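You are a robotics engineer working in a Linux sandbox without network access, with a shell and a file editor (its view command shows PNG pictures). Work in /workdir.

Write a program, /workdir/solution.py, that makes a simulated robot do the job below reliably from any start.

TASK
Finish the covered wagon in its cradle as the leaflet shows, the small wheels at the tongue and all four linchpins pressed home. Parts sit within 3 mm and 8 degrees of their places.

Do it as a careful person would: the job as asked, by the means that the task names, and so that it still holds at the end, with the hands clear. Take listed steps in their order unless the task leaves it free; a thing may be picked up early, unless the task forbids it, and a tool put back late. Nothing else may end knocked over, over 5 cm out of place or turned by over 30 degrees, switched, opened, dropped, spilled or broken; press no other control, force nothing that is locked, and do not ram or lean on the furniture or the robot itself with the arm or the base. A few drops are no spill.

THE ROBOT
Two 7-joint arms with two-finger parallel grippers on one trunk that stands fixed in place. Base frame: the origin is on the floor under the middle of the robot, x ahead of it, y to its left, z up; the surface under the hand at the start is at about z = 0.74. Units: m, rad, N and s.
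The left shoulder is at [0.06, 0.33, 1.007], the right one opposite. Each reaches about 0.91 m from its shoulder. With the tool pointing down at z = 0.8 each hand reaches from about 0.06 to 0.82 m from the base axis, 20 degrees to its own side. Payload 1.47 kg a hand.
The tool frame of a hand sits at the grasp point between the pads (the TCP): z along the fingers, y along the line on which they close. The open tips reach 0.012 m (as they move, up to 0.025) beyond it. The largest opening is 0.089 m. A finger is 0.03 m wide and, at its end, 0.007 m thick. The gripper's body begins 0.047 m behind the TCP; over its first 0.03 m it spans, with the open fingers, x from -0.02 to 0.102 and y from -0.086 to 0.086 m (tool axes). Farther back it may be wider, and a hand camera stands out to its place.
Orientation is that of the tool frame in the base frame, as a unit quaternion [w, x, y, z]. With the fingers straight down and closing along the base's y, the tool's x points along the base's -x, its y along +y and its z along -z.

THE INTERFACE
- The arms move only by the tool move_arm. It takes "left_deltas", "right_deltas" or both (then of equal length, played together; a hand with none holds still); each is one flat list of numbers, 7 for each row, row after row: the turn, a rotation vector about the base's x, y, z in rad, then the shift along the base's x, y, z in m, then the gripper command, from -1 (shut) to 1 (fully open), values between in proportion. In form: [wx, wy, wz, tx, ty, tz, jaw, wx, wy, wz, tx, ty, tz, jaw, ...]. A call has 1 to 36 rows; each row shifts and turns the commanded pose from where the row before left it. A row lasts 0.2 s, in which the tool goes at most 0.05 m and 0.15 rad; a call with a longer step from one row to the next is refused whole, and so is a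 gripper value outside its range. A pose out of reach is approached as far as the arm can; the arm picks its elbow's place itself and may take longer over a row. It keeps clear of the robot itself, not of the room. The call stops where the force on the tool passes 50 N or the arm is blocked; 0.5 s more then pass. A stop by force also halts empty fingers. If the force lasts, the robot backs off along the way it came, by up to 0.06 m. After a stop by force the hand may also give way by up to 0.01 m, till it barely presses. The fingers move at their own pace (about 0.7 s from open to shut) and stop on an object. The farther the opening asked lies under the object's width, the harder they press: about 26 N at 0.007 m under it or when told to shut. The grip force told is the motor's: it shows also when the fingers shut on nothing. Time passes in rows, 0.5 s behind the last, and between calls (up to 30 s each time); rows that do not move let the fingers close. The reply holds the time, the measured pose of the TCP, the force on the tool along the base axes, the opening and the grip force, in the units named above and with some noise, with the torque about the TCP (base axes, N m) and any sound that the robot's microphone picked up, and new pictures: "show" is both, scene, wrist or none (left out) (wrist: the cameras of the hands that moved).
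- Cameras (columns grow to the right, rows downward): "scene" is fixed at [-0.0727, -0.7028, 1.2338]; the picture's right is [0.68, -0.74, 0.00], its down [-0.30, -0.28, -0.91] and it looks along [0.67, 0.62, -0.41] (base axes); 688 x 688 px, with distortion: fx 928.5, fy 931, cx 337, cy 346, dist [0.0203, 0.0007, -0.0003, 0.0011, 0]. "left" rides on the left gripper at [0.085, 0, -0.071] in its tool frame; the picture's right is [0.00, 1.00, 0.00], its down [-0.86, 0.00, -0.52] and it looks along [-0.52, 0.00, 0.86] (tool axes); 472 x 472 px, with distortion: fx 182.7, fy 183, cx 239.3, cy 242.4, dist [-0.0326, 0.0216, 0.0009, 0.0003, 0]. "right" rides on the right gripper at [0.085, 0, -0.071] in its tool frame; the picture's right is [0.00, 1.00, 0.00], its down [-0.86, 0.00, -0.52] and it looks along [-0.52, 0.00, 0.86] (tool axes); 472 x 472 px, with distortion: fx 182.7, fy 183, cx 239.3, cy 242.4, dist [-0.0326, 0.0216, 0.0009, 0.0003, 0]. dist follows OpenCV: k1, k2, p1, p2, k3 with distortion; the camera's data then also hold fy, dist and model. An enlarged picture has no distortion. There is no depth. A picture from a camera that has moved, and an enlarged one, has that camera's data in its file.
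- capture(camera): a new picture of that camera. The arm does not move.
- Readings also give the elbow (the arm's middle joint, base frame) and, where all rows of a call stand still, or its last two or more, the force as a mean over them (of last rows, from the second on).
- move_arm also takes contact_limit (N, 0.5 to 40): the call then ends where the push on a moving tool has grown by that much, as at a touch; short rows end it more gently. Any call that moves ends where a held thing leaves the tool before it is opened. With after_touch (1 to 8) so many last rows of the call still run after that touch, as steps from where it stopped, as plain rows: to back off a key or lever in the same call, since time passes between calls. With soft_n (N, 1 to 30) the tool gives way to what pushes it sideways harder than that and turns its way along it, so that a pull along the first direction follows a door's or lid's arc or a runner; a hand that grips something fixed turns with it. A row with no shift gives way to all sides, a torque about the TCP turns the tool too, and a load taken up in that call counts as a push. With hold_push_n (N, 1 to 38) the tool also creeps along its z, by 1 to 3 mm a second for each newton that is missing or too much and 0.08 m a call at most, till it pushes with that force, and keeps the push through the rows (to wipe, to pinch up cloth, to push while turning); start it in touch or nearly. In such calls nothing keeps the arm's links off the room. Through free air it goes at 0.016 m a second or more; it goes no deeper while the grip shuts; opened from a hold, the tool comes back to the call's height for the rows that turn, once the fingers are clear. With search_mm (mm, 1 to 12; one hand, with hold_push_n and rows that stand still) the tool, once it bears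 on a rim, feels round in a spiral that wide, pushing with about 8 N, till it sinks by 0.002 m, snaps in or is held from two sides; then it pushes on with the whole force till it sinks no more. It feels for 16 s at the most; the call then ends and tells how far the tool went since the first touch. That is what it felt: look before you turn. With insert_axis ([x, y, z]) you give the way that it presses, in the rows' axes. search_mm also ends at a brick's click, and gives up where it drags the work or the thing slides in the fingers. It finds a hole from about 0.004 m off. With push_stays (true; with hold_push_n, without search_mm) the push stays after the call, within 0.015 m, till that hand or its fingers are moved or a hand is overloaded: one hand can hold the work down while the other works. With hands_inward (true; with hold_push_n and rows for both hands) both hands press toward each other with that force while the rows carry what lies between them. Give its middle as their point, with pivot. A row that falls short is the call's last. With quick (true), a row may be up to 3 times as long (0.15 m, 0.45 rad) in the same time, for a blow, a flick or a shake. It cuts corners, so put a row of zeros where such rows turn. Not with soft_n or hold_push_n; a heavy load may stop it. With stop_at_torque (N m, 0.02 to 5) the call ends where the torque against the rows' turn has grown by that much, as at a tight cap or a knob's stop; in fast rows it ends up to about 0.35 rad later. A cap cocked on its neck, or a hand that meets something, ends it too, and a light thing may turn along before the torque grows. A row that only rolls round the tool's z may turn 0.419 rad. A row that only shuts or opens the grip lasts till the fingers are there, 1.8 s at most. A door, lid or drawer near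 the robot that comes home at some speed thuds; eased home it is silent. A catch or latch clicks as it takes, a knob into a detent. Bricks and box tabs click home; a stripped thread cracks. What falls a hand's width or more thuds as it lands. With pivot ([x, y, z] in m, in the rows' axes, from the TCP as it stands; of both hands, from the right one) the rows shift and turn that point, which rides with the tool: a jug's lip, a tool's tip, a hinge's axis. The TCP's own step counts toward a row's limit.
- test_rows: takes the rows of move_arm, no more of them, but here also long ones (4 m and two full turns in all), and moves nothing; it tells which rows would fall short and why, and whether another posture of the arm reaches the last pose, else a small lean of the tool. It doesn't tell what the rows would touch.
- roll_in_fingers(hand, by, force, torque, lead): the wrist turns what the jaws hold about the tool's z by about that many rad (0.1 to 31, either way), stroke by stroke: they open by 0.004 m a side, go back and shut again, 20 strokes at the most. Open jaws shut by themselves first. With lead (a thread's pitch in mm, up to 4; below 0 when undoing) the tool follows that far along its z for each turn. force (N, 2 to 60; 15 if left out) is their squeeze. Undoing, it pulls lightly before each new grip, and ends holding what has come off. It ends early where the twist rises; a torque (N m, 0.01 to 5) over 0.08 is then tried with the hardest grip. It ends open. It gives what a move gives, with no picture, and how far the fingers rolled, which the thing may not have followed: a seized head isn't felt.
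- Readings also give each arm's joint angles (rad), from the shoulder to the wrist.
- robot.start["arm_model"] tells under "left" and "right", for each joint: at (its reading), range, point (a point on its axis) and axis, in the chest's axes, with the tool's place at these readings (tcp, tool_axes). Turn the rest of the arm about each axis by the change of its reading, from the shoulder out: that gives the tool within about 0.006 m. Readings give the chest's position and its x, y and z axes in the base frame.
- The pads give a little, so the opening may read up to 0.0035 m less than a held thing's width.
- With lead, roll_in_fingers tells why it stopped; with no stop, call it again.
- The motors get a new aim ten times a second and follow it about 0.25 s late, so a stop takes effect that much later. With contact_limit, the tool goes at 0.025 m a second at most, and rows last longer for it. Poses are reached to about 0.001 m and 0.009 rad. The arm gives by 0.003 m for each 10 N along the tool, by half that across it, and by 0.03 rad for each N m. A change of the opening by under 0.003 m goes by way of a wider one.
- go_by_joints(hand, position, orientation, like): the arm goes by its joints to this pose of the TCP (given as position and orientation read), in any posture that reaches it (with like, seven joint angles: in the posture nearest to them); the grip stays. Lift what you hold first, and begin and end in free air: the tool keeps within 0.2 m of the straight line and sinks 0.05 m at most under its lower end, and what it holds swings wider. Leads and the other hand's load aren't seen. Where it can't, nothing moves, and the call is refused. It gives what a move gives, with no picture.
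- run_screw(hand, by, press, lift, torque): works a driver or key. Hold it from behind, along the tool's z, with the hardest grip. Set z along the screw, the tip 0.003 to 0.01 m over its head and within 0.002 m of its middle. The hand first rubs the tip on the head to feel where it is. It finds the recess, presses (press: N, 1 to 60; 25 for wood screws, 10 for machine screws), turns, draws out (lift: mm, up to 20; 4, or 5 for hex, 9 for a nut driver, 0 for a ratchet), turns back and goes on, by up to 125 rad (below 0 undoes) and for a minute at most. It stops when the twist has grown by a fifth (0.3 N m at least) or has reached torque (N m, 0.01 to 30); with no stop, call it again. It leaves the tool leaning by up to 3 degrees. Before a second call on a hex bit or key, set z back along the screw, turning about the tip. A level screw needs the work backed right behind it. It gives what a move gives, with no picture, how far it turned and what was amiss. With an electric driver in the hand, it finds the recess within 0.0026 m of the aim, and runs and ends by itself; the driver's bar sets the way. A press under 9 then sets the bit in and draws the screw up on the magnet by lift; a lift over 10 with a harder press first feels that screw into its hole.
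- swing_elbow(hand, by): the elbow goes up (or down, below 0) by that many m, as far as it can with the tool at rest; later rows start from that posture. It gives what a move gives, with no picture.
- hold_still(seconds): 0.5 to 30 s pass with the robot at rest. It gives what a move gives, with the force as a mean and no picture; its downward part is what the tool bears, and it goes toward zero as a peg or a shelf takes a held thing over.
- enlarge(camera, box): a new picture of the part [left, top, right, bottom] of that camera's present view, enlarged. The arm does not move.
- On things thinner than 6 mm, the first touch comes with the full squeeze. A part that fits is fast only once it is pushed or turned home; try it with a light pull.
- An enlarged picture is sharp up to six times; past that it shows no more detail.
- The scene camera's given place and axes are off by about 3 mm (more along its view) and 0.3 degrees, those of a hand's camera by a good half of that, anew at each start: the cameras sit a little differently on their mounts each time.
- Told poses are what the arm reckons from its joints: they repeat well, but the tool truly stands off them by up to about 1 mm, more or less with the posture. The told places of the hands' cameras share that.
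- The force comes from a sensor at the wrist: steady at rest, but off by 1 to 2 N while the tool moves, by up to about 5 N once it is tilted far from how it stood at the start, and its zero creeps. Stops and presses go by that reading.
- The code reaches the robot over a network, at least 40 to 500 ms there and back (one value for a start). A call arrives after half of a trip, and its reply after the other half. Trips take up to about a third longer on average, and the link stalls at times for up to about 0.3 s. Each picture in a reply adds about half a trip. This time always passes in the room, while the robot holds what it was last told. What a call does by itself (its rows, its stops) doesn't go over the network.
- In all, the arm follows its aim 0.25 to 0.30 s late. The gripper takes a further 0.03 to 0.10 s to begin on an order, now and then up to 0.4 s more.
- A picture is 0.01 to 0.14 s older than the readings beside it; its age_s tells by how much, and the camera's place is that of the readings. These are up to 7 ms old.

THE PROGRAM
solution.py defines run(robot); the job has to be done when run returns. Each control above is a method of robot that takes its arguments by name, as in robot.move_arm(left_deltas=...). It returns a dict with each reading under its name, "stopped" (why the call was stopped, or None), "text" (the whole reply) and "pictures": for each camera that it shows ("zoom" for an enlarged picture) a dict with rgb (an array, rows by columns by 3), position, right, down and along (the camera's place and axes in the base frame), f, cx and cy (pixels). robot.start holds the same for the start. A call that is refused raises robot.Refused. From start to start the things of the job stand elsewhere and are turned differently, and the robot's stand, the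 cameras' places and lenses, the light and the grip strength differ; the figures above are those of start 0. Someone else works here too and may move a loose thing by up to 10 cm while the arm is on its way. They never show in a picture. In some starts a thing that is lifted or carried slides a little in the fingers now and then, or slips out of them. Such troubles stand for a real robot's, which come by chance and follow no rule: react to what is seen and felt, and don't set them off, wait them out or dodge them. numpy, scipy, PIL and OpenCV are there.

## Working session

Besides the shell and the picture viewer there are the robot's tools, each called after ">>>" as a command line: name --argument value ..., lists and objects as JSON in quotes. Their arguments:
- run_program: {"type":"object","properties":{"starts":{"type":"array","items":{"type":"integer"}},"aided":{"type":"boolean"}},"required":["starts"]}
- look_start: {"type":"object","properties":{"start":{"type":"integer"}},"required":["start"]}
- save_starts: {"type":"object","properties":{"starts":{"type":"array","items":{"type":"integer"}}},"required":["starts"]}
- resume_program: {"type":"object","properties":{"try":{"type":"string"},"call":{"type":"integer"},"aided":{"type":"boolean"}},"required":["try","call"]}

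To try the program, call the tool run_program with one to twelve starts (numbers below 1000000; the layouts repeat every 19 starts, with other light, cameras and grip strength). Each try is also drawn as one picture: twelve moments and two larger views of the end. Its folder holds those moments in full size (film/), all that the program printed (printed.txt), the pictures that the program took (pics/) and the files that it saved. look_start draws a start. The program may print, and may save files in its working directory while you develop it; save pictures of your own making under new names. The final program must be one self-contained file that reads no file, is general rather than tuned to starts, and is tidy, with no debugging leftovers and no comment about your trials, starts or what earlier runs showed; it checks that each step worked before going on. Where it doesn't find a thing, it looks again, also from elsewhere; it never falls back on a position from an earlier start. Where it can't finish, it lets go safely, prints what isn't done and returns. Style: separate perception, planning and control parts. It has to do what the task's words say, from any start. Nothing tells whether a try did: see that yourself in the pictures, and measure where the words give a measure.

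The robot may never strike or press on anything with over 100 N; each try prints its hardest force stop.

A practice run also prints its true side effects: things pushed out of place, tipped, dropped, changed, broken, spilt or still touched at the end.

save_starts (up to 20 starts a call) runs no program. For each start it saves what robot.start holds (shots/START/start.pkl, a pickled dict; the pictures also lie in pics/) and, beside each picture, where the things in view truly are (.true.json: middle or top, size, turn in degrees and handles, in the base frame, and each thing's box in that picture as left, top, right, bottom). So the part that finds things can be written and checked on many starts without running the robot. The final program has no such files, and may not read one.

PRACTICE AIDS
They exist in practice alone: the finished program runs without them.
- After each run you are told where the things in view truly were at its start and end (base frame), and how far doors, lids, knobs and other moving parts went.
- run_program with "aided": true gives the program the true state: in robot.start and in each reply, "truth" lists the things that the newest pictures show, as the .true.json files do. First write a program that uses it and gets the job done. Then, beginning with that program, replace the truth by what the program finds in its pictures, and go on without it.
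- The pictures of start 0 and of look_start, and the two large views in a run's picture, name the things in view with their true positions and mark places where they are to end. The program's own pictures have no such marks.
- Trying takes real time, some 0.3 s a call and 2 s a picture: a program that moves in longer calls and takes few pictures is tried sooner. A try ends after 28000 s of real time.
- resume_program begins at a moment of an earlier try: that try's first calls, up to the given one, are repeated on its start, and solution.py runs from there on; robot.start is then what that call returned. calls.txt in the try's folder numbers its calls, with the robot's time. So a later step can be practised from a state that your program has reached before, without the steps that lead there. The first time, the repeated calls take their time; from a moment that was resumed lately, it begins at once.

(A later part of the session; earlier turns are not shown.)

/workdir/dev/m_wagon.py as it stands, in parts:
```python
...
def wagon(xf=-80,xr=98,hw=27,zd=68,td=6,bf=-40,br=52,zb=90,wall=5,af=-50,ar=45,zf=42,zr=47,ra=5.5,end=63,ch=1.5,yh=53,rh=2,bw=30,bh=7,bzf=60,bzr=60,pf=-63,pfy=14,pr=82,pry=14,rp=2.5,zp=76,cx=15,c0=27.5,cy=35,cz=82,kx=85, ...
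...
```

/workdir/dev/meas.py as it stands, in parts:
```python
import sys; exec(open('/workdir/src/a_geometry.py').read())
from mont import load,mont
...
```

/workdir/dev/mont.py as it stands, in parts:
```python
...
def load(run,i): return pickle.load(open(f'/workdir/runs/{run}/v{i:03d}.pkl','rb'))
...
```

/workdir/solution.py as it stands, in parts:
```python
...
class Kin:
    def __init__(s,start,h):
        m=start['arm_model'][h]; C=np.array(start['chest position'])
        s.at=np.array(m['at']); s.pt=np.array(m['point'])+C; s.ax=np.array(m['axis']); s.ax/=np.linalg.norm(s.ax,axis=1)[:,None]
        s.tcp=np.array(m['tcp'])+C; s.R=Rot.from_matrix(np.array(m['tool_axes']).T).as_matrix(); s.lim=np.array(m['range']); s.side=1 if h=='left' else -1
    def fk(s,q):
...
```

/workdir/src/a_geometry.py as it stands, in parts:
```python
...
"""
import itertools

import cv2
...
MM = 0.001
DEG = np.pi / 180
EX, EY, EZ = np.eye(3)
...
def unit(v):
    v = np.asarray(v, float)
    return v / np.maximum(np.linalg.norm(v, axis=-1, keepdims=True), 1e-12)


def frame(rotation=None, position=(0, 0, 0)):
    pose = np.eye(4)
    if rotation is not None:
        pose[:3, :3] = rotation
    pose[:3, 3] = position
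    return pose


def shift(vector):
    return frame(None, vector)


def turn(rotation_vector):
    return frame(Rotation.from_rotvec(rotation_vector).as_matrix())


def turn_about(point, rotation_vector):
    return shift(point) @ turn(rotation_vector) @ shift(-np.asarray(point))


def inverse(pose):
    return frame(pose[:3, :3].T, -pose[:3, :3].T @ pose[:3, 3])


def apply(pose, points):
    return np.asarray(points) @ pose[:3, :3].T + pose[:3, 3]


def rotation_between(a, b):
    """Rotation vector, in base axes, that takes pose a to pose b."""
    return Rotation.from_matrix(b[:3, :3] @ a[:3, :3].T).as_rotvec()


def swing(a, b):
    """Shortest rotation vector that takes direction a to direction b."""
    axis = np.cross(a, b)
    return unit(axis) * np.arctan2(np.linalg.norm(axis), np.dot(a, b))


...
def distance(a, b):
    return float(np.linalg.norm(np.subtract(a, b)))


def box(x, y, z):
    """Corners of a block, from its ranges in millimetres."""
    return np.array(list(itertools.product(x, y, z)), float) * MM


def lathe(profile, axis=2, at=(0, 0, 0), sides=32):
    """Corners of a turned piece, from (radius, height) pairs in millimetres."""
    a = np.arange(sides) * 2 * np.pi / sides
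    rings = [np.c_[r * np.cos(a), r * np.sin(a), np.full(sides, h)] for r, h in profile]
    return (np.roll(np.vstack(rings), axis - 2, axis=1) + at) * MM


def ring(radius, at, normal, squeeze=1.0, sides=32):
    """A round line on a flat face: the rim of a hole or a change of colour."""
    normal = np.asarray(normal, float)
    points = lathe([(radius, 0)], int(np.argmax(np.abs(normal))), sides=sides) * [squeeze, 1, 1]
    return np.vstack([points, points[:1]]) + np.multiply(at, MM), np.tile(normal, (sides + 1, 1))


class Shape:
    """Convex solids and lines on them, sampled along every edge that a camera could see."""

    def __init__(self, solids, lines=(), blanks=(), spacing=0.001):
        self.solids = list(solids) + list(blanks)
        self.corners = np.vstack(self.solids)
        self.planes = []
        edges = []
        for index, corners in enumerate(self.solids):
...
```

View /tmp/m.png

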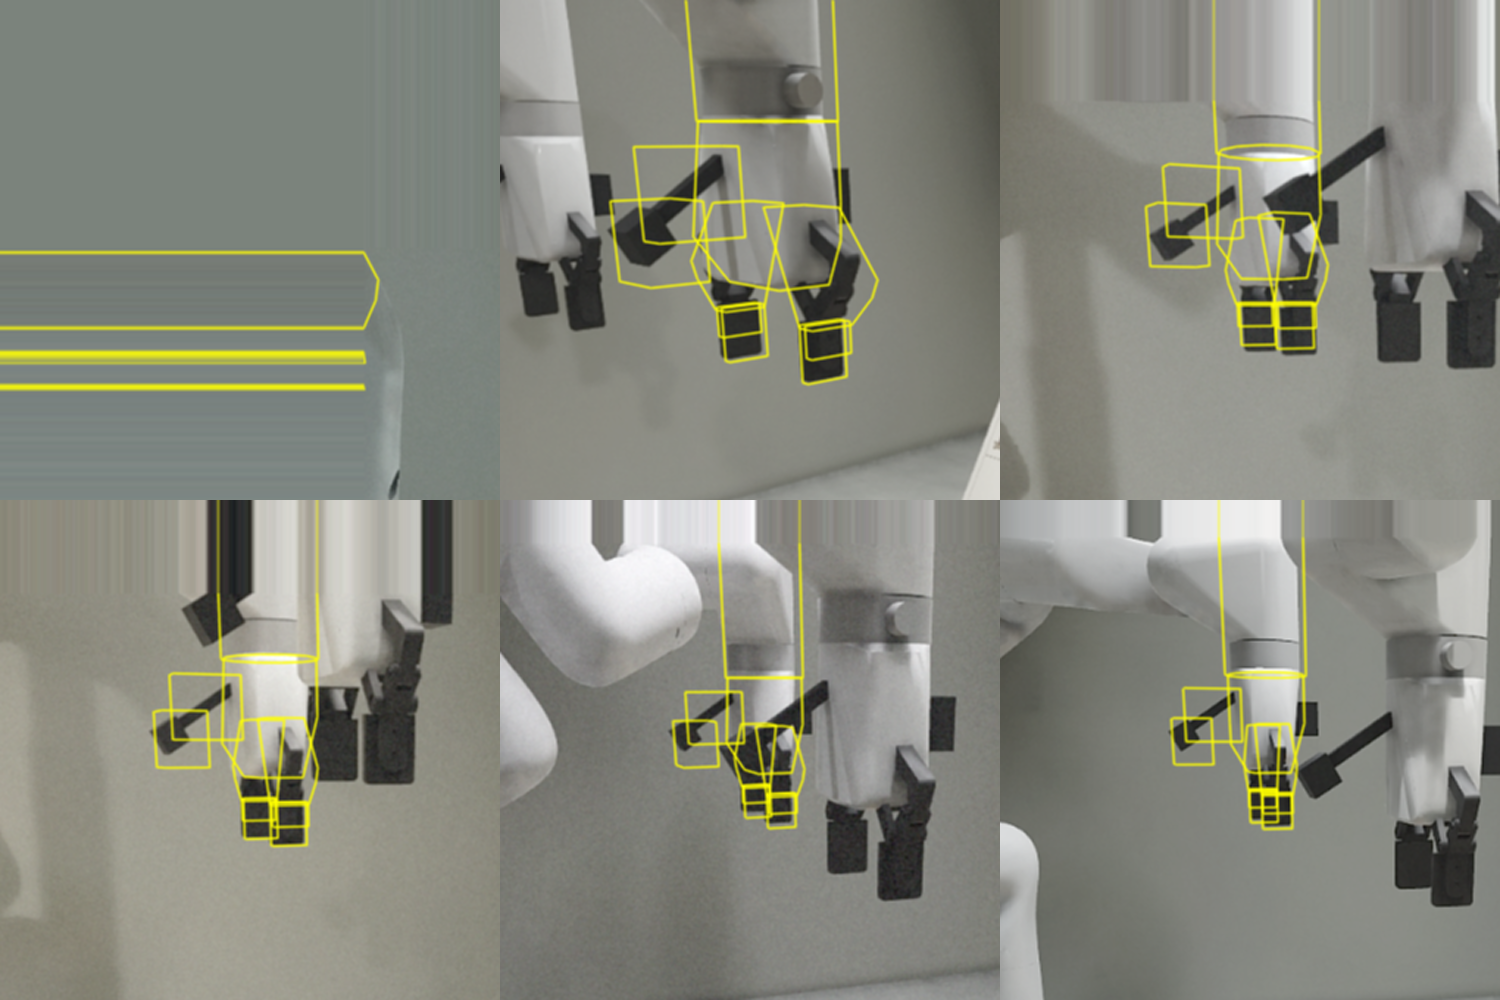

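```bash
cd /workdir; cat > src/b_kit.py <<'E'


# ======================================================================================
# The kit, the bench and the gripper
# ======================================================================================

TABLE = 0.74
BOARD_THICKNESS = 0.009
BENCH = ((-0.24, 0.55), (-0.575, 0.575))   # x and y from the cradle; a wall or a machine may adjoin
WIDEST = 0.0889
MIRROR = np.array([1, -1, 1])


class Kind:
    """A sort of loose part.

    rests: the direction of the part that points up in each way that it can lie, by the number
    of times that it must be set down again on its way to the wagon.
    grips: closing axis, width, and the points of the part that the pads should cover.
    twins: the turns that leave it looking the same.
    """

    def __init__(self, name, shape, paint, rests, grips, twins, is_round=False):
        self.name, self.shape, self.paint = name, shape, paint
        self.rests, self.grips, self.twins, self.is_round = rests, grips, np.array(twins), is_round

    def resting(self, up, spot, heading=0.0):
        """Pose in which the part lies on a level spot, its middle over it."""
        tip_over = turn(swing(up, EZ) if up[2] > -1 else np.pi * EX)
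        pose = turn(heading * EZ) @ tip_over @ shift(-self.shape.middle)
        return shift(spot - EZ * self.lowest(pose)) @ pose

    def lowest(self, pose):
        return apply(pose, self.shape.corners)[:, 2].min()

    def centre(self, pose):
        return apply(pose, self.shape.middle)


def line_between(a, b):
    return np.linspace(a, b, 9) * MM


SPINS = [turn(k * 15 * DEG * EZ) for k in range(24)]


def make_wheel(name, radius):
    shape = Shape([lathe([(radius, -4), (radius, 4)], sides=48), lathe([(11, -7), (11, 7)])],
                  [ring(r, (0, 0, k * z), (0, 0, k)) for k in (-1, 1) for r, z in ((6.3, 7), (radius - 5.5, 4))])
    grips = [(EX, 2 * radius * MM, line_between((0, 0, -4), (0, 0, 4)))]
    return Kind(name, shape, "red", [(EY, 0), (EZ, 0)], grips,
                SPINS + [spin @ turn(np.pi * EX) for spin in SPINS], True)


def make_pin():
    shape = Shape([lathe([(6, 14), (6, 25.2), (5.5, 26.5), (4.2, 27)]),
                   lathe([(1, 0), (1.9, 1.5), (1.9, 14)], sides=16)], spacing=0.0005)
    grips = [(EX, 0.012, line_between((0, 0, 17), (0, 0, 25)))]
    return Kind("linchpin", shape, "yellow", [(EZ, 0), (EY, 0), (-EZ, 1)], grips, SPINS, True)


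def make_barrel():
    shape = Shape([lathe([(9.7, 0), (11.1, 6.5), (11.5, 14), (11.1, 21.5), (9.7, 28)]),
                   lathe([(11.5, 5.2), (11.5, 6.6)]), lathe([(11.5, 21.4), (11.5, 22.8)])],
                  [ring(2.85, (0, 0, 0), -EZ)], spacing=0.0007)
    grips = [(EX, 0.023, line_between((0, 0, 12), (0, 0, 22)))]
    return Kind("barrel", shape, "brown", [(EZ, 0), (EY, 0), (-EZ, 1)], grips, SPINS, True)


def make_seat():
    shape = Shape([box((-23, 23), (-10.6, 11), (0, 16)), box((-25, 25), (-12.6, 12), (16, 20)),
                   box((-25, 25), (7.6, 12), (20, 36))], [ring(2.85, (x, 0, 0), -EZ) for x in (-14, 14)])
    ends = np.vstack([line_between((0, -8, 18), (0, 10, 18)), line_between((0, 10, 18), (0, 10, 28))])
    grips = [(EX, 0.05, ends), (EY, 0.0246, line_between((-10, 0, 18), (10, 0, 18)))]
    return Kind("seat", shape, "green", [(EZ, 0), (-EY, 0), (EY, 0), (EX, 0), (-EX, 0)], grips, [np.eye(4)])


def make_hood():
    a = np.linspace(0, np.pi, 25)
    across, up = np.r_[27, 27 * np.cos(a), -27], np.r_[9, 33 + 27 * np.sin(a), 9]
    normals = np.c_[np.r_[1, np.cos(a), -1], 0 * up, np.r_[0, np.sin(a), 0]]

    def section(y):
        return np.c_[across, np.full(len(up), y), up] * MM

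    shape = Shape([np.vstack([section(-46), section(46)]), box((-20.75, 20.75), (-40.5, 40.5), (0, 9))],
                  [ring(17, (0, k * 46, 34), k * EY, 0.8) for k in (-1, 1)]
                  + [(section(k * y), normals) for k in (-1, 1) for y in (12, 15.2, 38.8, 42)], spacing=0.002)
    grips = [(EX, 0.054, line_between((0, y - 8, 20), (0, y + 8, 30))) for y in (0, -24, 24)]
    grips += [(EZ, 0.06, line_between((0, y - 8, 30), (0, y + 8, 30))) for y in (0, -24, 24)]
    return Kind("hood", shape, "cream", [(EZ, 0), (EY, 0), (EX, 1), (-EZ, 1)], grips,
                [np.eye(4), turn(np.pi * EZ)])


SMALL_WHEEL, LARGE_WHEEL = make_wheel("small wheel", 22.5), make_wheel("large wheel", 27.5)
PIN, BARREL, SEAT, HOOD = make_pin(), make_barrel(), make_seat(), make_hood()
KINDS = (HOOD, SEAT, LARGE_WHEEL, SMALL_WHEEL, BARREL, PIN)

# The wagon's frame: on the table under the cradle's middle, x away from the tongue.
AXLES = ((-50, 45), (45, 50))
PIN_HOLE = 53.6
PEGS = ((-63, -14), (-63, 14), (82, -14), (82, 14))


def make_body():
    solids = [box((-80, 98), (-27, 27), (62, 68)),
              box((-40, 52), (-27, -22), (68, 90)), box((-40, 52), (22, 27), (68, 90)),
              box((-40, -35), (-22, 22), (68, 90)), box((47, 52), (-22, 22), (68, 90)),
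              box((-120, -50), (-4, 4), (47.5, 52.5)), box((-108, -102), (-22, 22), (52.5, 56.6))]
    solids += [lathe([(2.5, 68), (2.5, 75.4), (1.9, 76)], at=(x, y, 0), sides=16) for x, y in PEGS]
    lines = []
    a = np.arange(17) * np.pi / 8
    dx, dy = 2.2 * np.cos(a), 2.2 * np.sin(a)
    dz = np.sqrt(36 - dx ** 2)
    for x, z in AXLES:
        solids += [lathe([(4.7, -63), (6, -61.7), (6, 61.7), (4.7, 63)], 1, (x, 0, z)),
                   box((x - 7, x + 7), (-31, 31), (z - 6, 62))]
        lines += [(np.c_[x + dx, y + dy, z + dz] * MM, np.c_[dx, 0 * a, dz] / 6) for y in (-PIN_HOLE, PIN_HOLE)]
    return Shape(solids, lines)


def make_board(side):
    """A board with its two wheel stands, which lie on the wagon's side of it, and its pin block."""
    solids = [box((-95, 95), (-100, 100), (0, 9)), box((-45, 45), (26, 50), (9, 26)),
              box((-70, -26), (59, 81), (9, 17)), box((17, 67), (59, 81), (9, 17))]
    return Shape([corners * [1, -side, 1] for corners in solids], spacing=0.003)


BODY = make_body()
CRADLE = Shape([box((-85, 85), (-65, 65), (0, 10))] + [box((-20, 10), (27.6 * k, 35.4 * k), (10, 82)) for k in (-1, 1)],
               blanks=[box((-38, 38), (-27, 27), (10, 62))], spacing=0.002)
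BOARDS = {side: make_board(side) for side in (-1, 1)}
LEAFLET = Shape([np.vstack([box((0, 190), (-210, 210), (0,)), box((140, 144), (-210, 210), (265,))])], spacing=0.005)


class Place:
    """Where a part belongs on the wagon, the direction in which it goes on, and how far."""

    def __init__(self, name, kind, position, rotation=(0, 0, 0), way=-EZ, stroke=8):
        self.name, self.kind, self.way, self.stroke = name, kind, np.asarray(way), stroke * MM
        self.pose = shift(np.multiply(position, MM)) @ turn(rotation)


def make_places():
    places = []
    for side, name in ((-1, "left"), (1, "right")):
        for (x, z), end, wheel in zip(AXLES, ("front", "rear"), (SMALL_WHEEL, LARGE_WHEEL)):
            places.append(Place(f"{name} {end} wheel", wheel, (x, side * 38.5, z), np.pi / 2 * EX, -side * EY, 31.5))
        for (x, z), end in zip(AXLES, ("front", "rear")):
            places.append(Place(f"{name} {end} linchpin", PIN, (x, side * PIN_HOLE, z - 8), stroke=14))
    places += [Place(f"{name} barrel", BARREL, (82, y, 68)) for name, y in (("left", -14), ("right", 14))]
    places.append(Place("seat", SEAT, (-63, 0, 68), -np.pi / 2 * EZ))
    places.append(Place("hood", HOOD, (6, 0, 81), np.pi / 2 * EZ, stroke=9))
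    return places


PLACES = make_places()


def fingertip(opening):
    """How far the tips reach beyond the TCP; the fingers swing on parallel links."""
    return np.sqrt(0.055 ** 2 - (opening / 2 - 0.009) ** 2) - 0.03004


def finger_solids(opening):
    """Pads and plates, and the thicker ends of the fingers behind them, in the tool's frame."""
    y, z = opening / 2 / MM, fingertip(opening) / MM
    blades = [box((-15, 15), (y, y + 2), (z - 38, z - 1.5)), box((-16, 16), (y + 2, y + 6), (z - 38, z))]
    backs = [box((-14, 14), (y + 6, y + 12), (z - 38, z - 17))]
    return blades + [corners * MIRROR for corners in blades], backs + [corners * MIRROR for corners in backs]


def hand_solids(opening):
    """The rest of the gripper: knuckles, housing, camera and wrist."""
    y, z = opening / 2 / MM, fingertip(opening) / MM
    knuckle = np.vstack([box((-14, 14), (y + 3, y + 13), (z - 38,)), box((-10, 10), (y, y + 34), (z - 58,)),
                         box((-10, 10), (y, y + 38), (z - 70,)), box((-10, 10), (20, 48), (-98,))])
    housing = np.vstack([box((-20, 20), (-36, 36), (-47,)), box((-26, 30), (-46, 46), (-77,)),
                         lathe([(42, -150)], sides=12)])
    camera = np.vstack([box((70, 102), (-16, 16), (-90, -57)), box((35,), (-6, 6), (-132, -115))])
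    return [knuckle, knuckle * MIRROR, housing, camera, box((-58, -30), (-22, 22), (-128, -88)),
            lathe([(45, -150), (45, -240)], sides=12)]


@functools.lru_cache(maxsize=64)
def gripper_shape(opening):
    blades, backs = finger_solids(opening)
    return Shape(blades, blanks=backs + hand_solids(opening)[:3])
E
python3 - <<'E'
s=open('/workdir/src/a_geometry.py').read()
s=s.replace("import itertools\n","import functools\nimport itertools\n")
s=s.replace('''def inverse(pose):
    return frame(pose[:3, :3].T, -pose[:3, :3].T @ pose[:3, 3])


def apply(pose, points):
    return np.asarray(points) @ pose[:3, :3].T + pose[:3, 3]
''','''def inverse(pose):
    return np.linalg.inv(pose)


def apply(pose, points):
    """The points moved by a pose, or by each of a stack of poses."""
    if pose.ndim > 2:
        return points @ pose[..., :3, :3].swapaxes(-1, -2) + pose[..., None, :3, 3]
    return np.asarray(points) @ pose[:3, :3].T + pose[:3, 3]
''')
s=s.replace('''def swing(a, b):''','''def blend(a, b, part):
    """The pose that lies this part of the way from pose a to pose b."""
    return shift(part * (b - a)[:3, 3]) @ turn_about(a[:3, 3], part * rotation_between(a, b)) @ a


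def swing(a, b):''')
s=s.replace('''class Shape:''','''def cloud(solids, spacing):
    """Points all over the surface of convex solids, their corners among them."""
    points = []
    for corners in solids:
        for triangle in corners[ConvexHull(corners).simplices]:
            count = int(np.linalg.norm(triangle - triangle[[1, 2, 0]], axis=1).max() / spacing * 2) + 1
            weights = [(i, j, count - i - j) for i in range(count + 1) for j in range(count + 1 - i)]
            points.append(np.array(weights) @ triangle / count)
    points = np.vstack(points)
    points = points[np.argsort(-np.abs(points - points.mean(0)).sum(1))]
    kept = np.unique(np.floor(points / spacing), axis=0, return_index=True)[1]
    return np.vstack([points[kept], *solids])


class Shape:''')
open('/workdir/src/a_geometry.py','w').write(s)
E
cat src/a_geometry.py src/b_kit.py > /tmp/t.py; cat >> /tmp/t.py <<'E'
import time
t=time.time();b,k=finger_solids(0.02);print(len(cloud(b+k,0.003)),len(cloud(hand_solids(0.02),0.014)),time.time()-t)
for k in KINDS: print(k.name,len(k.shape.points),len(cloud(k.shape.solids,0.004)))
print(len(BODY.points))
E
time python3 /tmp/t.py
```

```text
1162 690 0.04509735107421875
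hood 2372 1854
seat 996 584
large wheel 1664 763
small wheel 1504 577
barrel 2304 504
linchpin 1648 244
12944
real	0m1.094s
user	0m0.800s
sys	0m0.158s
```

```bash
cd /workdir; df -h . /tmp | cat; ls runs/006_start0/pics | head -8; ls runs/006_start0/pics | wc -l; cat runs/006_start0/pics/$(ls runs/006_start0/pics | grep zoom.json | head -1); du -sh runs/*; python3 - <<'E'
import pickle
d=pickle.load(open('runs/006_start0/v000.pkl','rb'));print({k:v for k,v in d.items() if k not in('rgb','truth')})
E
```

```text
Filesystem      Size  Used Avail Use% Mounted on
/dev/vda        252G  1.6G   80G   2% /
/dev/vda        252G  1.6G   80G   2% /
000_left.json
000_left.png
000_right.json
000_right.png
000_scene.json
000_scene.png
010_zoom.json
010_zoom.png
66
{"position": [0.4833, -0.3076, 0.8889], "right": [-1.0, -0.0041, -0.001], "down": [-0.004, 0.8578, 0.514], "along": [-0.0013, 0.514, -0.8578], "f": 646.2, "cx": 233.6, "cy": 43.0, "age_s": 0.119}14M	runs/002_start0
24M	runs/003_start0
4.5M	runs/004_start0
52M	runs/005_start0
6.4M	runs/005_start12
8.0M	runs/005_start3
6.7M	runs/005_start4
24M	runs/006_start0
17M	runs/007_start0
{'position': array([ 0.4833, -0.3076,  0.8889]), 'right': array([-1.    , -0.0041, -0.001 ]), 'down': array([-0.004 ,  0.8578,  0.514 ]), 'along': array([-0.0013,  0.514 , -0.8578]), 'f': 646.2, 'cx': 233.6, 'cy': 43.0, 'age_s': 0.119, 'hand': 'right', 'tag': 'held', 'pose': (array([ 0.4827, -0.2214,  0.8181]), array([[ 0.00282583, -0.999995  ,  0.00142042],
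       [-0.999987  , -0.00283184, -0.00424125],
       [ 0.00424525, -0.00140842, -0.99999   ]]))}
```

```bash
cd /workdir; cat > src/d_planning.py <<'E'


# ======================================================================================
# Planning
# ======================================================================================

CARRY = TABLE + 0.125      # the hand and its load travel above this height
STEEPEST = 70 * DEG        # lean of the tool from straight down
PICK_GAP, RELEASE_GAP = 0.005, 0.002
DOWN = frame(np.diag([-1, 1, -1]))


def looking(position, heading=0.0, lean=0.0):
    """Tool pose with the fingers down, or leaning ahead, and the camera looking along the heading."""
    return shift(position) @ turn(heading * EZ) @ turn(-lean * EY) @ DOWN


@functools.lru_cache(maxsize=64)
def gripper_points(opening):
    """Points on the fingers and on the rest of the gripper."""
    blades, backs = finger_solids(opening)
    fingers = Shape([np.vstack(blades[:2]), np.vstack(blades[2:])] + backs, spacing=0.003)
    return np.vstack([fingers.points, fingers.corners]), cloud(hand_solids(opening), 0.014)


def outline(opening, kind=None, held=None):
    """Points on the gripper and on what it holds, in the tool's frame."""
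    points = list(gripper_points(round(opening, 3)))
    if kind:
        points.append(apply(held, cloud(kind.shape.solids, 0.005)))
    return np.vstack(points)


class Relief:
    """Height of the things on the bench. What stays over it can come and go straight from above."""

    CELL = 0.0005

    def __init__(self, cradle, things):
        self.origin = cradle[:2, 3] + (-0.35, -0.7)
        self.heights = np.full((1600, 2800), TABLE, np.float32)
        self.sides = cradle[1, 3] + np.array(BENCH[1])
        first, last = ((self.sides - self.origin[1]) / self.CELL).astype(int)
        self.heights[:, :first] = self.heights[:, last:] = 2 * TABLE
        self.grown = {}
        for shape, pose in things:
            for corners, planes in zip(shape.solids, shape.planes):
                self._draw(apply(pose, corners), planes @ inverse(pose))

    def _draw(self, corners, planes):
        cells = (corners[:, :2] - self.origin) / self.CELL
        low = np.clip(cells.min(0), 0, self.heights.shape).astype(int)
        high = np.clip(cells.max(0) + 2, 0, self.heights.shape).astype(int)
        if (high <= low).any():
            return
        inside = np.zeros(high - low, np.uint8)
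        cv2.fillConvexPoly(inside, cv2.convexHull(np.round(cells - low).astype(np.int32)[:, ::-1].copy()), 1)
        x, y = (self.origin[k] + np.arange(low[k], high[k]) * self.CELL for k in (0, 1))
        top = np.full(inside.shape, corners[:, 2].max())
        for a, b, c, d in planes[planes[:, 2] > 0.1]:
            top = np.minimum(top, -(a * x[:, None] + b * y + d) / c)
        patch = self.heights[low[0]:high[0], low[1]:high[1]]
        np.maximum(patch, top, out=patch, where=inside > 0)

    def height(self, points, margin):
        """The greatest height within the margin of each point."""
        if margin not in self.grown:
            step = max(1, int(margin / self.CELL / 5))
            coarse = cv2.dilate(self.heights, np.ones((step, step), np.uint8))[::step, ::step]
            size = 2 * round(margin / self.CELL / step) + 1
            disc = cv2.getStructuringElement(cv2.MORPH_ELLIPSE, (size, size))
            self.grown[margin] = cv2.dilate(np.ascontiguousarray(coarse), disc), step * self.CELL
        heights, cell = self.grown[margin]
        i, j = (np.clip((points[..., k] - self.origin[k]) / cell + 0.5, 0, heights.shape[k] - 1).astype(int)
                for k in (0, 1))
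        return heights[i, j]

    def clearance(self, points, margin):
        """How far each set of points could sink before it comes within the margin of something."""
        return (points[..., 2] - self.height(points, margin)).min(-1)

    def raised(self, pose, points):
        """The pose lifted to where the points are free to travel."""
        placed = apply(pose, points)
        rise = max(0, CARRY - placed[:, 2].min(), min(0.2, 0.025 - self.clearance(placed, 0.02)))
        return shift(rise * EZ) @ pose


class Arm:
    """Kinematics of one arm, for many postures at once."""

    TWISTS = (0.0, -0.8, 0.8)      # settings of the spare third joint

    def __init__(self, start, name):
        model = start["arm_model"][name]
        chest = frame(np.transpose(start["chest axes"]), start["chest position"])
        self.rest, self.limits = np.array(model["at"]), np.array(model["range"])
        self.points = apply(chest, model["point"])
        self.axes = unit(model["axis"] @ chest[:3, :3].T)
        self.tool = chest @ frame(Rotation.from_matrix(np.transpose(model["tool_axes"])).as_matrix(), model["tcp"])
        self.screws = np.zeros((7, 4, 4))
        for screw, point, axis in zip(self.screws, self.points, self.axes):
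            screw[:3, :3], screw[:3, 3] = np.cross(np.eye(3), axis), np.cross(point, axis)

    def chain(self, joints):
        """Tool poses, and a point and the direction of each joint's axis."""
        pose = np.tile(np.eye(4), (len(joints), 1, 1))
        points, axes = [], []
        for point, axis, screw, by in zip(self.points, self.axes, self.screws, (joints - self.rest).T):
            points.append(pose[:, :3, :3] @ point + pose[:, :3, 3])
            axes.append(pose[:, :3, :3] @ axis)
            by = by[:, None, None]
            pose = pose @ (np.eye(4) + np.sin(by) * screw + (1 - np.cos(by)) * (screw @ screw))
        return pose @ self.tool, np.stack(points, 1), np.stack(axes, 1)

    def seeds(self, poses, twist):
        ahead = poses[:, :3, 3] - 0.25 * poses[:, :3, 2] - self.points[0]
        joints = np.tile([0, 0.1, twist, 1.6, 0, 1.3, 0], (len(poses), 1))
        joints[:, 0] = np.arctan2(ahead[:, 1], ahead[:, 0]) * self.axes[0, 2] - twist
        return joints

    def solve(self, poses, joints):
        """Joints that reach the poses, found from the given ones, and whether they do."""
        joints = joints.copy()
        for _ in range(25):
            tool, points, axes = self.chain(joints)
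            error = np.hstack([(poses - tool)[:, :3, 3], 0.25 * (poses - tool)[:, :3, 2]])
            if np.abs(error).max() < 1e-5:
                break
            rates = np.dstack([np.cross(axes, tool[:, None, :3, 3] - points),
                               0.25 * np.cross(axes, tool[:, None, :3, 2])])
            rates[:, (2, 6)] = 0
            step = np.linalg.solve(rates @ rates.swapaxes(1, 2) + 2e-4 * np.eye(7), rates @ error[..., None])[..., 0]
            joints += step / np.maximum(1, 2.5 * np.abs(step).max(1, keepdims=True))
        now, wanted = tool[:, :3, 0], poses[:, :3, 0]
        joints[:, 6] += np.arctan2((np.cross(now, wanted) * axes[:, 6]).sum(1), (now * wanted).sum(1))
        joints[:, 6] = (joints[:, 6] + np.pi) % (2 * np.pi) - np.pi
        return joints, np.abs(error).max(1) < 0.001

    def strain(self, joints):
        """A cost that grows toward the joints' limits and toward postures that move badly."""
        tool, points, axes = self.chain(joints)
        rates = np.dstack([np.cross(axes, tool[:, None, :3, 3] - points), 0.25 * axes])
        agility = np.linalg.svd(rates, compute_uv=False)[:, -1]
        room = np.minimum(joints - self.limits[:, 0], self.limits[:, 1] - joints).min(1)
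        cost = 3 * np.maximum(0, 0.6 - room) + 30 * np.maximum(0, 0.08 - agility) + 0.3 * np.abs(joints[:, 2])
        return np.where((room > 0.25) & (agility > 0.035), cost, np.inf)

    def links(self, joints):
        """Points along the forearm, from the elbow to the wrist, and then down the tool."""
        tool, points, _ = self.chain(joints)
        forearm = np.linspace(points[:, 3], points[:, 5], 6, axis=1)
        return np.hstack([forearm, apply(tool, np.array([[0, 0, -0.2], [0, 0, -0.1], [0.04, 0, -0.04]]))])


class Space:
    """What one arm may do among the things on the bench and beside the other, resting arm."""

    def __init__(self, arm, relief, other_links):
        self.arm, self.relief, self.other_links = arm, relief, other_links

    def room(self, joints):
        """How much the arm's links have to spare in each posture."""
        links = self.arm.links(joints)
        forearm = links[:, :6]
        beside = np.minimum(forearm[..., 1] - self.relief.sides[0], self.relief.sides[1] - forearm[..., 1])
        return np.min([self.relief.clearance(forearm, 0.07) - 0.075,
                       (beside - np.linspace(0.125, 0.08, 6)).min(1),
                       np.linalg.norm(links[:, 5:, :2] - self.arm.points[0, :2], axis=2).min(1) - 0.17,
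                       np.linalg.norm(links[:, :, None] - self.other_links, axis=3).min((1, 2)) - 0.17], axis=0)

    def postures(self, poses, rises=0.0):
        """The best joints for each pose raised by its rise, such that the arm can also sink to it; and their cost."""
        count = len(self.arm.TWISTS)
        above = poses.copy()
        above[:, 2, 3] += rises
        joints = np.vstack([self.arm.seeds(poses, twist) for twist in self.arm.TWISTS])
        cost = np.zeros(len(joints))
        for level in (poses, above):
            joints, reached = self.arm.solve(np.tile(level, (count, 1, 1)), joints)
            room = self.room(joints)
            cost = np.maximum(cost, np.where(reached & (room > 0), self.arm.strain(joints), np.inf)
                              + 20 * np.maximum(0, 0.03 - room))
        best = cost.reshape(count, -1).argmin(0) * len(poses) + np.arange(len(poses))
        return joints[best], cost[best]

    def route(self, start, goal, points):
        """Postures to pass through, the goal last, that keep the arm and the points on its tool clear."""
        def spare(postures):
            path = np.vstack([np.linspace(a, b, 16) for a, b in zip(postures, postures[1:])])
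            clear = self.relief.clearance(apply(self.arm.chain(path)[0], points), 0.012) - 0.012
            return np.minimum(clear, self.room(path) + 0.015)

        routes = [[start, goal]]
        middle = (start + goal) / 2
        for rise, back in ((0.05, 0), (0.12, 0.05), (0.2, 0.12)):
            poses = shift((-back, 0, rise)) @ self.arm.chain(np.array([start, middle, goal]))[0]
            (first, between, last), reached = self.arm.solve(poses, np.array([start, middle, goal]))
            if reached.all():
                routes += [[start, between, goal], [start, first, between, last, goal]]
        for postures in routes:
            spares = spare(postures)
            if spares.min() >= min(0, spares[0], spares[-1]) - 0.002:
                return postures[1:]
        return None
E
cat > src/e_control.py <<'E'


# ======================================================================================
# Control
# ======================================================================================

class Trouble(Exception):
    """A step did not go as planned; it may be tried again."""


class Hand:
    """One arm with its gripper and camera."""

    def __init__(self, robot, name):
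        self.robot, self.name = robot, name
        self.side = 1 if name == "left" else -1
        self.arm = Arm(robot.start, name)
        self.lens = {key: robot.start["pictures"][name][key] for key in ("f", "cx", "cy")}
        self.pixels = len(robot.start["pictures"][name]["rgb"])
        self.camera_offset = np.zeros(3)
        self.load = None
        self._read(robot.start)
        self.aim, self.opening = self.pose, min(self.width, WIDEST)
        self.mount = inverse(self.pose) @ camera_pose(robot.start["pictures"][name])

    def _read(self, reply):
        w, x, y, z = reply[f"{self.name}_orientation"]
        self.pose = frame(Rotation.from_quat([x, y, z, w]).as_matrix(), reply[f"{self.name}_position"])
        self.joints = np.array(reply[f"{self.name}_joint angles"])
        self.force = np.array(reply[f"{self.name}_force"])
        self.width = reply[f"{self.name}_grip_width"]
        self.stopped, self.text = reply["stopped"], reply["text"]

    def follow(self, *poses, step=0.04, rest=1, **options):
        """Goes through the poses in straight lines, then rests for some rows. Tells whether it got there."""
        jaw = 2 * self.opening / WIDEST - 1
        rows = []
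        for pose in poses:
            turning, shifting = rotation_between(self.aim, pose), (pose - self.aim)[:3, 3]
            count = int(max(np.linalg.norm(shifting) / step, np.linalg.norm(turning) / 0.12) + 0.999)
            rows += [[*(turning / max(count, 1)), *(shifting / max(count, 1)), jaw]] * count
            self.aim = pose
        rows += [[0] * 6 + [jaw]] * rest
        for first in range(0, len(rows), 36):
            flat = [float(value) for row in rows[first:first + 36] for value in row]
            self._read(self.robot.move_arm(**{f"{self.name}_deltas": flat}, **options))
            if self.stopped:
                break
        arrived = not self.stopped and distance(self.aim[:3, 3], self.pose[:3, 3]) < 0.0012
        if not arrived:
            self.aim = self.pose
        return arrived

    def open_to(self, opening):
        self.opening = float(np.clip(opening, 0, WIDEST))
        self.follow()

    def swing_to(self, joints, pose=None):
        """Goes to a posture by the joints."""
        pose = self.arm.chain(joints[None])[0][0] if pose is None else pose
        x, y, z, w = Rotation.from_matrix(pose[:3, :3]).as_quat().tolist()
        self._read(self.robot.go_by_joints(hand=self.name, position=pose[:3, 3].tolist(),
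                                           orientation=[w, x, y, z], like=joints.tolist()))
        self.aim = self.pose
        if self.stopped:
            raise Trouble(f"the {self.name} arm was stopped on its way: {self.stopped}")

    def enlarge(self, centre, half):
        """A view of the square of the camera's picture round this pixel."""
        half = int(np.clip(half, self.pixels / 12, self.pixels / 2))
        u, v = np.clip(centre, half, self.pixels - half).astype(int).tolist()
        reply = self.robot.enlarge(camera=self.name, box=[u - half, v - half, u + half, v + half])
        return View(reply["pictures"]["zoom"], self.camera_offset, self.pose, self.width)

    def photograph(self, points, border=0.01):
        """A view that takes in the points and a border round them."""
        seen = apply(inverse(self.pose @ self.mount), np.atleast_2d(points))
        depth = np.maximum(seen[:, 2:], 0.03)
        pixels = seen[:, :2] / depth * self.lens["f"] + (self.lens["cx"], self.lens["cy"])
        half = np.ptp(pixels, axis=0).max() / 2 + border / depth.mean() * self.lens["f"]
        return self.enlarge((pixels.min(0) + pixels.max(0)) / 2, half)
E
cat > src/c_perception.py <<'E'


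# ======================================================================================
# Perception
# ======================================================================================

def camera_pose(picture):
    axes = np.transpose([picture[key] for key in ("right", "down", "along")])
    return frame(Rotation.from_matrix(axes).as_matrix(), picture["position"])


class View:
    def __init__(self, picture, offset, tool, opening):
        pass
E
cat > dev/rec.py <<'E'


# ---- development only: records every view ----
import pickle, time, os
_view_init = View.__init__
_count = [0]
def _recording(self, picture, offset, tool, opening, *a, **k):
    import inspect
    names = [f.function for f in inspect.stack(0)[2:6]]
    self.number = _count[0]
    pickle.dump(dict(picture=picture, offset=np.array(offset), tool=tool, opening=opening, args=a, by=names), open(f"v{_count[0]:03d}.pkl", "wb"))
    _count[0] += 1
    _view_init(self, picture, offset, tool, opening, *a, **k)
View.__init__ = _recording
np.set_printoptions(precision=4, suppress=True, linewidth=170)
E
cat > dev/s1.py <<'E'
def run(robot):
    t0=time.time()
    hands=[Hand(robot,n) for n in('right','left')]
    truth={}
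    def note(r):
        for t in r.get('truth') or []:
            if 'centre' in t: truth[(t['name'],tuple(t['centre']))]=t
    note(robot.start)
    for h in hands:
        P=looking((0.45,0.2*h.side,1.08),0,10*DEG)[None]
        q,ok=h.arm.solve(P,h.arm.seeds(P,0));h.swing_to(q[0],P[0]);h.follow()
    for h in hands: note(robot.capture(camera=h.name))
    body=[t for t in truth.values() if t['name']=='wagon body'][0]
    c=np.array([body['centre'][0]+0.011,body['centre'][1],TABLE]);C=shift(c)
    for h in hands:
        h.enlarge((236,236),236);h.photograph(apply(C,BODY.corners),0.03)
    relief=Relief(C,[(BODY,C),(CRADLE,C),(LEAFLET,shift(c+[0.15,0,0]))])
    parks={}
    for h in hands:
        P=looking((0.3,0.33*h.side,1.1),np.pi)[None]
        q,ok=h.arm.solve(P,h.arm.seeds(P,0));h.swing_to(q[0],P[0]);parks[h]=q[0]
    for h,o in(hands,hands[::-1]):
        sp=Space(h.arm,relief,o.arm.links(o.joints[None])[0]);s=h.side
        for k,(x,y,hd) in enumerate(((-0.05,0.2,0),(-0.03,0.19,s*90),(-0.03,0.31,-s*90))):
            P=looking((c[0]+x,c[1]+s*y,0.97),hd*DEG)
            q,cost=sp.postures(P[None])
            r=sp.route(h.joints,q[0],outline(WIDEST))
            print(h.name,k,q[0].round(2),cost.round(2),r and len(r))
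            if not np.isfinite(cost[0]) or not r: continue
            for j in r:h.swing_to(j)
            h.follow()
            for u in(130,348):h.enlarge((u,155),120)
            if k==1:
                for w in(WIDEST,0.04,0.0):
                    h.open_to(w);h.follow()
                    h.photograph(apply(h.pose,np.array([[x,y*(w/2+0.006),fingertip(w)+z] for x in(-.016,.016) for y in(-1,1) for z in(0,-0.02)])),0.004)
                h.open_to(WIDEST)
                note(robot.capture(camera=h.name))
        for j in sp.route(h.joints,parks[h],outline(WIDEST)):h.swing_to(j)
    pickle.dump(dict(truth=list(truth.values()),start={k:v for k,v in robot.start.items() if k!='pictures'}),open('truth.pkl','wb'))
    print('real',round(time.time()-t0))
E
cat > dev/build.sh <<'E'
#!/bin/bash
cd /workdir
cat src/*.py "$@" > solution.py
python3 -m py_compile solution.py
E
chmod +x dev/build.sh; dev/build.sh dev/rec.py dev/s1.py
cat > /tmp/t.py <<'E'
exec(open('/workdir/solution.py').read())
st=pickle.load(open('/workdir/shots/0/start.pkl','rb'))
a=Arm(st,'right');b=Arm(st,'left')
P=looking((0.3,0.33,1.1),np.pi)[None];q,ok=b.solve(P,b.seeds(P,0));print(q,ok);ol=b.links(q)[0]
C=shift([0.55,-0.035,TABLE]);t=time.time();R=Relief(C,[(BODY,C),(CRADLE,C),(LEAFLET,shift([0.7,-0.035,TABLE]))]);print(time.time()-t)
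sp=Space(a,R,ol)
for p in((0.25,-0.05,0.78),(0.5,-0.2,0.78),(0.7,-0.3,0.78),(0.75,-0.33,0.78),(0.8,-0.33,0.78),(0.45,0.2,0.78)):
  for lean in(0,30,60):
    P=np.array([looking(p,h*DEG,lean*DEG) for h in range(0,360,30)]);t=time.time();q,c=sp.postures(P,0.1)
    print(p,lean,c.round(1),round(time.time()-t,3))
E
python3 /tmp/t.py
```

```text
[[-0.0001 -0.7993  0.      2.3103  0.      1.6307 -0.0001]] [ True]
0.02928304672241211
(0.25, -0.05, 0.78) 0 [0.7 0.9 inf 0.7 0.7 0.7 0.7 0.7 0.7 0.7 0.7 0.7] 0.03
(0.25, -0.05, 0.78) 30 [1.2 inf inf 2.  0.8 0.  0.  0.  0.  0.  0.  0.2] 0.008
(0.25, -0.05, 0.78) 60 [0.7 inf inf inf 0.4 0.  0.  0.  0.  0.  0.  0. ] 0.007
(0.5, -0.2, 0.78) 0 [1.2 inf 0.  0.  0.  0.  0.  0.  0.  0.  0.  0. ] 0.004
(0.5, -0.2, 0.78) 30 [inf 1.5 0.7 0.  0.  0.  0.  0.  0.  0.  0.  0.6] 0.008
(0.5, -0.2, 0.78) 60 [0.6 0.8 0.  0.  0.  0.  0.9 1.  0.1 0.  0.  0. ] 0.007
(0.7, -0.3, 0.78) 0 [1.5 0.5 0.2 0.2 0.2 0.2 0.2 0.2 0.2 0.2 0.2 0.5] 0.004
(0.7, -0.3, 0.78) 30 [0.8 0.2 0.  0.1 inf inf inf inf inf 0.3 0.  0.2] 0.015
(0.7, -0.3, 0.78) 60 [0.3 0.2 0.  0.4 inf inf inf inf inf 0.8 0.  0.1] 0.015
(0.75, -0.33, 0.78) 0 [inf 1.3 1.  1.  1.  1.  1.  1.  1.  1.  1.  1.3] 0.005
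(0.75, -0.33, 0.78) 30 [0.5 0.2 0.  1.2 inf inf inf inf inf 1.2 0.  0.2] 0.015
(0.75, -0.33, 0.78) 60 [inf 0.2 0.  inf inf inf inf inf inf inf 0.  0.2] 0.014
(0.8, -0.33, 0.78) 0 [inf inf inf inf inf inf inf inf inf inf inf inf] 0.014
(0.8, -0.33, 0.78) 30 [0.7 0.1 0.7 inf inf inf inf inf inf inf 0.7 0.1] 0.014
(0.8, -0.33, 0.78) 60 [1.3 0.2 0.2 inf inf inf inf inf inf inf 0.2 0.2] 0.014
(0.45, 0.2, 0.78) 0 [0.8 1.1 1.9 0.9 0.8 0.8 0.8 0.8 0.8 0.8 0.8 0.8] 0.004
(0.45, 0.2, 0.78) 30 [inf 0.2 0.5 0.2 0.  0.8 inf inf inf inf inf inf] 0.014
(0.45, 0.2, 0.78) 60 [0.  0.2 0.2 0.  0.  inf inf inf inf inf inf 1.2] 0.015
```

>>> run_program --starts '[1,6,8]' --aided true

```text
start 1: the program ran to its end; ended at 68 s after 56 calls; force stops 0; side effects: none; picture: runs/008_start1/film.png
truly, at the start (base frame, m): small wagon wheel middle [0.484, 0.061, 0.772], turned 8.0 degrees; large wagon wheel middle [0.573, 0.072, 0.777], turned -174.0 degrees; water barrel middle [0.499, 0.205, 0.763], turned -10.0 degrees; wagon seat middle [0.415, 0.306, 0.758], turned 132.0 degrees; small wagon wheel middle [0.482, -0.26, 0.772], turned -2.0 degrees; large wagon wheel middle [0.572, -0.26, 0.777], turned -180.0 degrees; water barrel middle [0.703, -0.276, 0.754], turned 62.0 degrees; wagon hood middle [0.46, -0.529, 0.77], turned 158.0 degrees; linchpin middle [0.444, 0.111, 0.762], turned 44.0 degrees; linchpin middle [0.601, 0.185, 0.762], turned -79.0 degrees; linchpin middle [0.438, -0.35, 0.762], turned -136.0 degrees; linchpin middle [0.536, -0.336, 0.762], turned 16.0 degrees; wagon body middle [0.539, -0.085, 0.803], turned -90.0 degrees; wagon cradle middle [0.55, -0.085, 0.781], turned -90.0 degrees; seat and wheel board middle [0.523, 0.136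, 0.753], turned -83.0 degrees; hood and wheel board middle [0.53, -0.33, 0.753], turned -90.0 degrees
truly, at the end (base frame, m): small wagon wheel middle [0.484, 0.061, 0.772], turned 8.0 degrees; large wagon wheel middle [0.573, 0.072, 0.777], turned -174.0 degrees; water barrel middle [0.499, 0.205, 0.763], turned -10.0 degrees; wagon seat middle [0.415, 0.306, 0.758], turned 132.0 degrees; small wagon wheel middle [0.482, -0.26, 0.772], turned -2.0 degrees; large wagon wheel middle [0.572, -0.26, 0.777], turned -180.0 degrees; water barrel middle [0.703, -0.276, 0.754], turned 62.0 degrees; wagon hood middle [0.46, -0.529, 0.77], turned 158.0 degrees; linchpin middle [0.444, 0.111, 0.762], turned 44.0 degrees; linchpin middle [0.601, 0.185, 0.762], turned -79.0 degrees; linchpin middle [0.438, -0.35, 0.762], turned -136.0 degrees; linchpin middle [0.536, -0.336, 0.762], turned 16.0 degrees; hood and wheel board middle [0.53, -0.33, 0.753], turned -90.0 degrees
truly, parts that move: mitre gauge head turns from 0 (shut) to 60 (open) degrees: -0 at the start, -0 to -0 on the way, -0 at the end
right 0 [ 0.1  -0.09  0.    2.13 -0.    1.1  -3.04] [inf] 1
right 1 [ 0.12 -0.02  0.    2.06 -0.    1.11 -1.45] [0.] 1
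right 2 [-0.14 -0.02  0.    2.05 -0.    1.11  1.43] [0.] 1
left 0 [ 0.45  0.07  0.    1.96 -0.    1.12 -2.69] [0.7] 1
left 1 [ 0.45  0.14  0.    1.86 -0.    1.14 -1.12] [0.] 1
left 2 [ 0.22  0.01  0.    2.03 -0.    1.11  1.79] [0.] 1
real 74

start 6: the program ran to its end; ended at 92 s after 60 calls; force stops 0; side effects: none; picture: runs/008_start6/film.png
truly, at the start (base frame, m): small wagon wheel middle [0.433, 0.186, 0.772], turned -3.0 degrees; large wagon wheel middle [0.523, 0.179, 0.777], turned 175.0 degrees; water barrel middle [0.452, 0.294, 0.763], turned 176.0 degrees; wagon seat middle [0.45, 0.451, 0.758], turned -51.0 degrees; small wagon wheel middle [0.432, -0.16, 0.772], turned -2.0 degrees; large wagon wheel middle [0.522, -0.16, 0.777], turned -179.0 degrees; water barrel middle [0.643, -0.243, 0.754], turned 173.0 degrees; wagon hood middle [0.442, -0.399, 0.77], turned 82.0 degrees; linchpin middle [0.481, 0.315, 0.755], turned 1.0 degrees; linchpin middle [0.588, 0.267, 0.753], turned 157.0 degrees; linchpin middle [0.407, -0.228, 0.762], turned -105.0 degrees; linchpin middle [0.559, -0.193, 0.762], turned -88.0 degrees; wagon body middle [0.489, 0.015, 0.803], turned -90.0 degrees; seat and wheel board middle [0.486, 0.252, 0.753], turned -94.0 degrees; wagon cradle middle [0.5, 0.015, 0.781], turned -90.0 degrees; hood and wheel board middle [0.48, -0.23, 0.753], turned -90.0 degrees
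truly, at the end (base frame, m): small wagon wheel middle [0.433, 0.186, 0.772], turned -3.0 degrees; large wagon wheel middle [0.523, 0.179, 0.777], turned 175.0 degrees; water barrel middle [0.452, 0.294, 0.763], turned 176.0 degrees; wagon seat middle [0.45, 0.451, 0.758], turned -51.0 degrees; small wagon wheel middle [0.432, -0.16, 0.772], turned -2.0 degrees; large wagon wheel middle [0.522, -0.16, 0.777], turned -179.0 degrees; water barrel middle [0.643, -0.243, 0.754], turned 173.0 degrees; wagon hood middle [0.442, -0.399, 0.77], turned 82.0 degrees; linchpin middle [0.481, 0.315, 0.755], turned 1.0 degrees; linchpin middle [0.588, 0.267, 0.753], turned 157.0 degrees; linchpin middle [0.407, -0.228, 0.762], turned -105.0 degrees; linchpin middle [0.559, -0.193, 0.762], turned -88.0 degrees; mitre lock knob middle [0.367, -0.67, 0.927], turned to -0.0 degrees (shut 0.0, open 120.0); seat and wheel board middle [0.486, 0.252, 0.753], turned -94.0 degrees; hood and wheel board middle [0.48, -0.23, 0.753], turned -90.0 degrees; mitre gauge head middle [0.367, -0.679, 0.885], turned to -0.0 degrees (shut 0.0, open 60.0)
truly, parts that move: mitre lock knob turns from 0 (shut) to 120 (open) degrees: -0 at the start, -0 to -0 on the way, -0 at the end; mitre gauge head turns from 0 (shut) to 60 (open) degrees: -0 at the start, -0 to -0 on the way, -0 at the end
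right 0 [ 1.22 -0.26 -0.8   2.22 -0.21  1.11 -2.62] [0.73] 1
right 1 [ 0.36 -0.1   0.    2.15  0.    1.1  -1.21] [0.] 1
right 2 [ 0.09 -0.19  0.    2.24  0.    1.1   1.66] [0.] 1
left 0 [ 1.16 -0.31 -0.8   2.25 -0.24  1.12 -2.65] [0.84] 1
left 1 [ 0.3  -0.13  0.    2.18 -0.    1.1  -1.27] [0.] 1
left 2 [ 0.01 -0.2   0.    2.24 -0.    1.1   1.58] [0.] 1
real 93

start 8: the program ran to its end; ended at 91 s after 60 calls; force stops 0; side effects: none; picture: runs/008_start8/film.png
truly, at the start (base frame, m): small wagon wheel middle [0.582, 0.14, 0.772], turned 2.0 degrees; large wagon wheel middle [0.672, 0.14, 0.777], turned 179.0 degrees; water barrel middle [0.55, 0.36, 0.754], turned 174.0 degrees; wagon seat middle [0.472, 0.039, 0.758], turned -45.0 degrees; small wagon wheel middle [0.582, -0.21, 0.772], turned 5.0 degrees; large wagon wheel middle [0.672, -0.21, 0.777], turned 179.0 degrees; water barrel middle [0.63, -0.156, 0.754], turned 169.0 degrees; wagon hood middle [0.678, -0.392, 0.777], turned 136.0 degrees; linchpin middle [0.532, 0.232, 0.753], turned -142.0 degrees; linchpin middle [0.658, 0.198, 0.765], turned -90.0 degrees; linchpin middle [0.626, -0.311, 0.762], turned 12.0 degrees; linchpin middle [0.767, -0.275, 0.753], turned -112.0 degrees; mitre lock knob middle [0.517, -0.72, 0.927], turned to -0.0 degrees (shut 0.0, open 120.0); mitre gauge head middle [0.517, -0.729, 0.885], turned to -0.0 degrees (shut 0.0, open 60.0); mitre gauge middle [0.517, -0.78, 0.87], turned -90.0 degrees; shortest rough log middle [0.625, -0.74, 0.877], turned -90.0 degrees
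truly, at the end (base frame, m): small wagon wheel middle [0.582, 0.14, 0.772], turned 2.0 degrees; large wagon wheel middle [0.672, 0.14, 0.777], turned 179.0 degrees; water barrel middle [0.55, 0.36, 0.754], turned 174.0 degrees; wagon seat middle [0.472, 0.039, 0.758], turned -45.0 degrees; small wagon wheel middle [0.582, -0.21, 0.772], turned 5.0 degrees; large wagon wheel middle [0.672, -0.21, 0.777], turned 179.0 degrees; water barrel middle [0.63, -0.156, 0.754], turned 169.0 degrees; wagon hood middle [0.678, -0.392, 0.777], turned 136.0 degrees; linchpin middle [0.532, 0.232, 0.753], turned -142.0 degrees; linchpin middle [0.658, 0.198, 0.765], turned -90.0 degrees; linchpin middle [0.626, -0.311, 0.762], turned 12.0 degrees; linchpin middle [0.767, -0.275, 0.753], turned -112.0 degrees
truly, parts that move: mitre lock knob turns from 0 (shut) to 120 (open) degrees: -0 at the start, -0 to -0 on the way, -0 at the end; mitre gauge head turns from 0 (shut) to 60 (open) degrees: -0 at the start, -0 to -0 on the way, -0 at the end
right 0 [-0.51  0.35  0.8   1.7  -0.27  1.21 -2.79] [1.23] 1
right 1 [ 0.19  0.34  0.    1.6  -0.    1.21 -1.39] [0.] 1
right 2 [-0.03  0.3   0.    1.65 -0.    1.19  1.54] [0.] 1
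left 0 [-0.36  0.42  0.8   1.62 -0.32  1.24 -2.64] [0.83] 1
left 1 [ 0.3   0.4   0.    1.51 -0.    1.23 -1.27] [0.] 1
left 2 [ 0.1   0.31  0.    1.63 -0.    1.2   1.67] [0.] 1
real 91
```

```bash
ls /workdir/runs
```

```text
002_start0
003_start0
004_start0
005_start0
005_start12
005_start3
005_start4
006_start0
007_start0
008_start1
008_start6
008_start8
```

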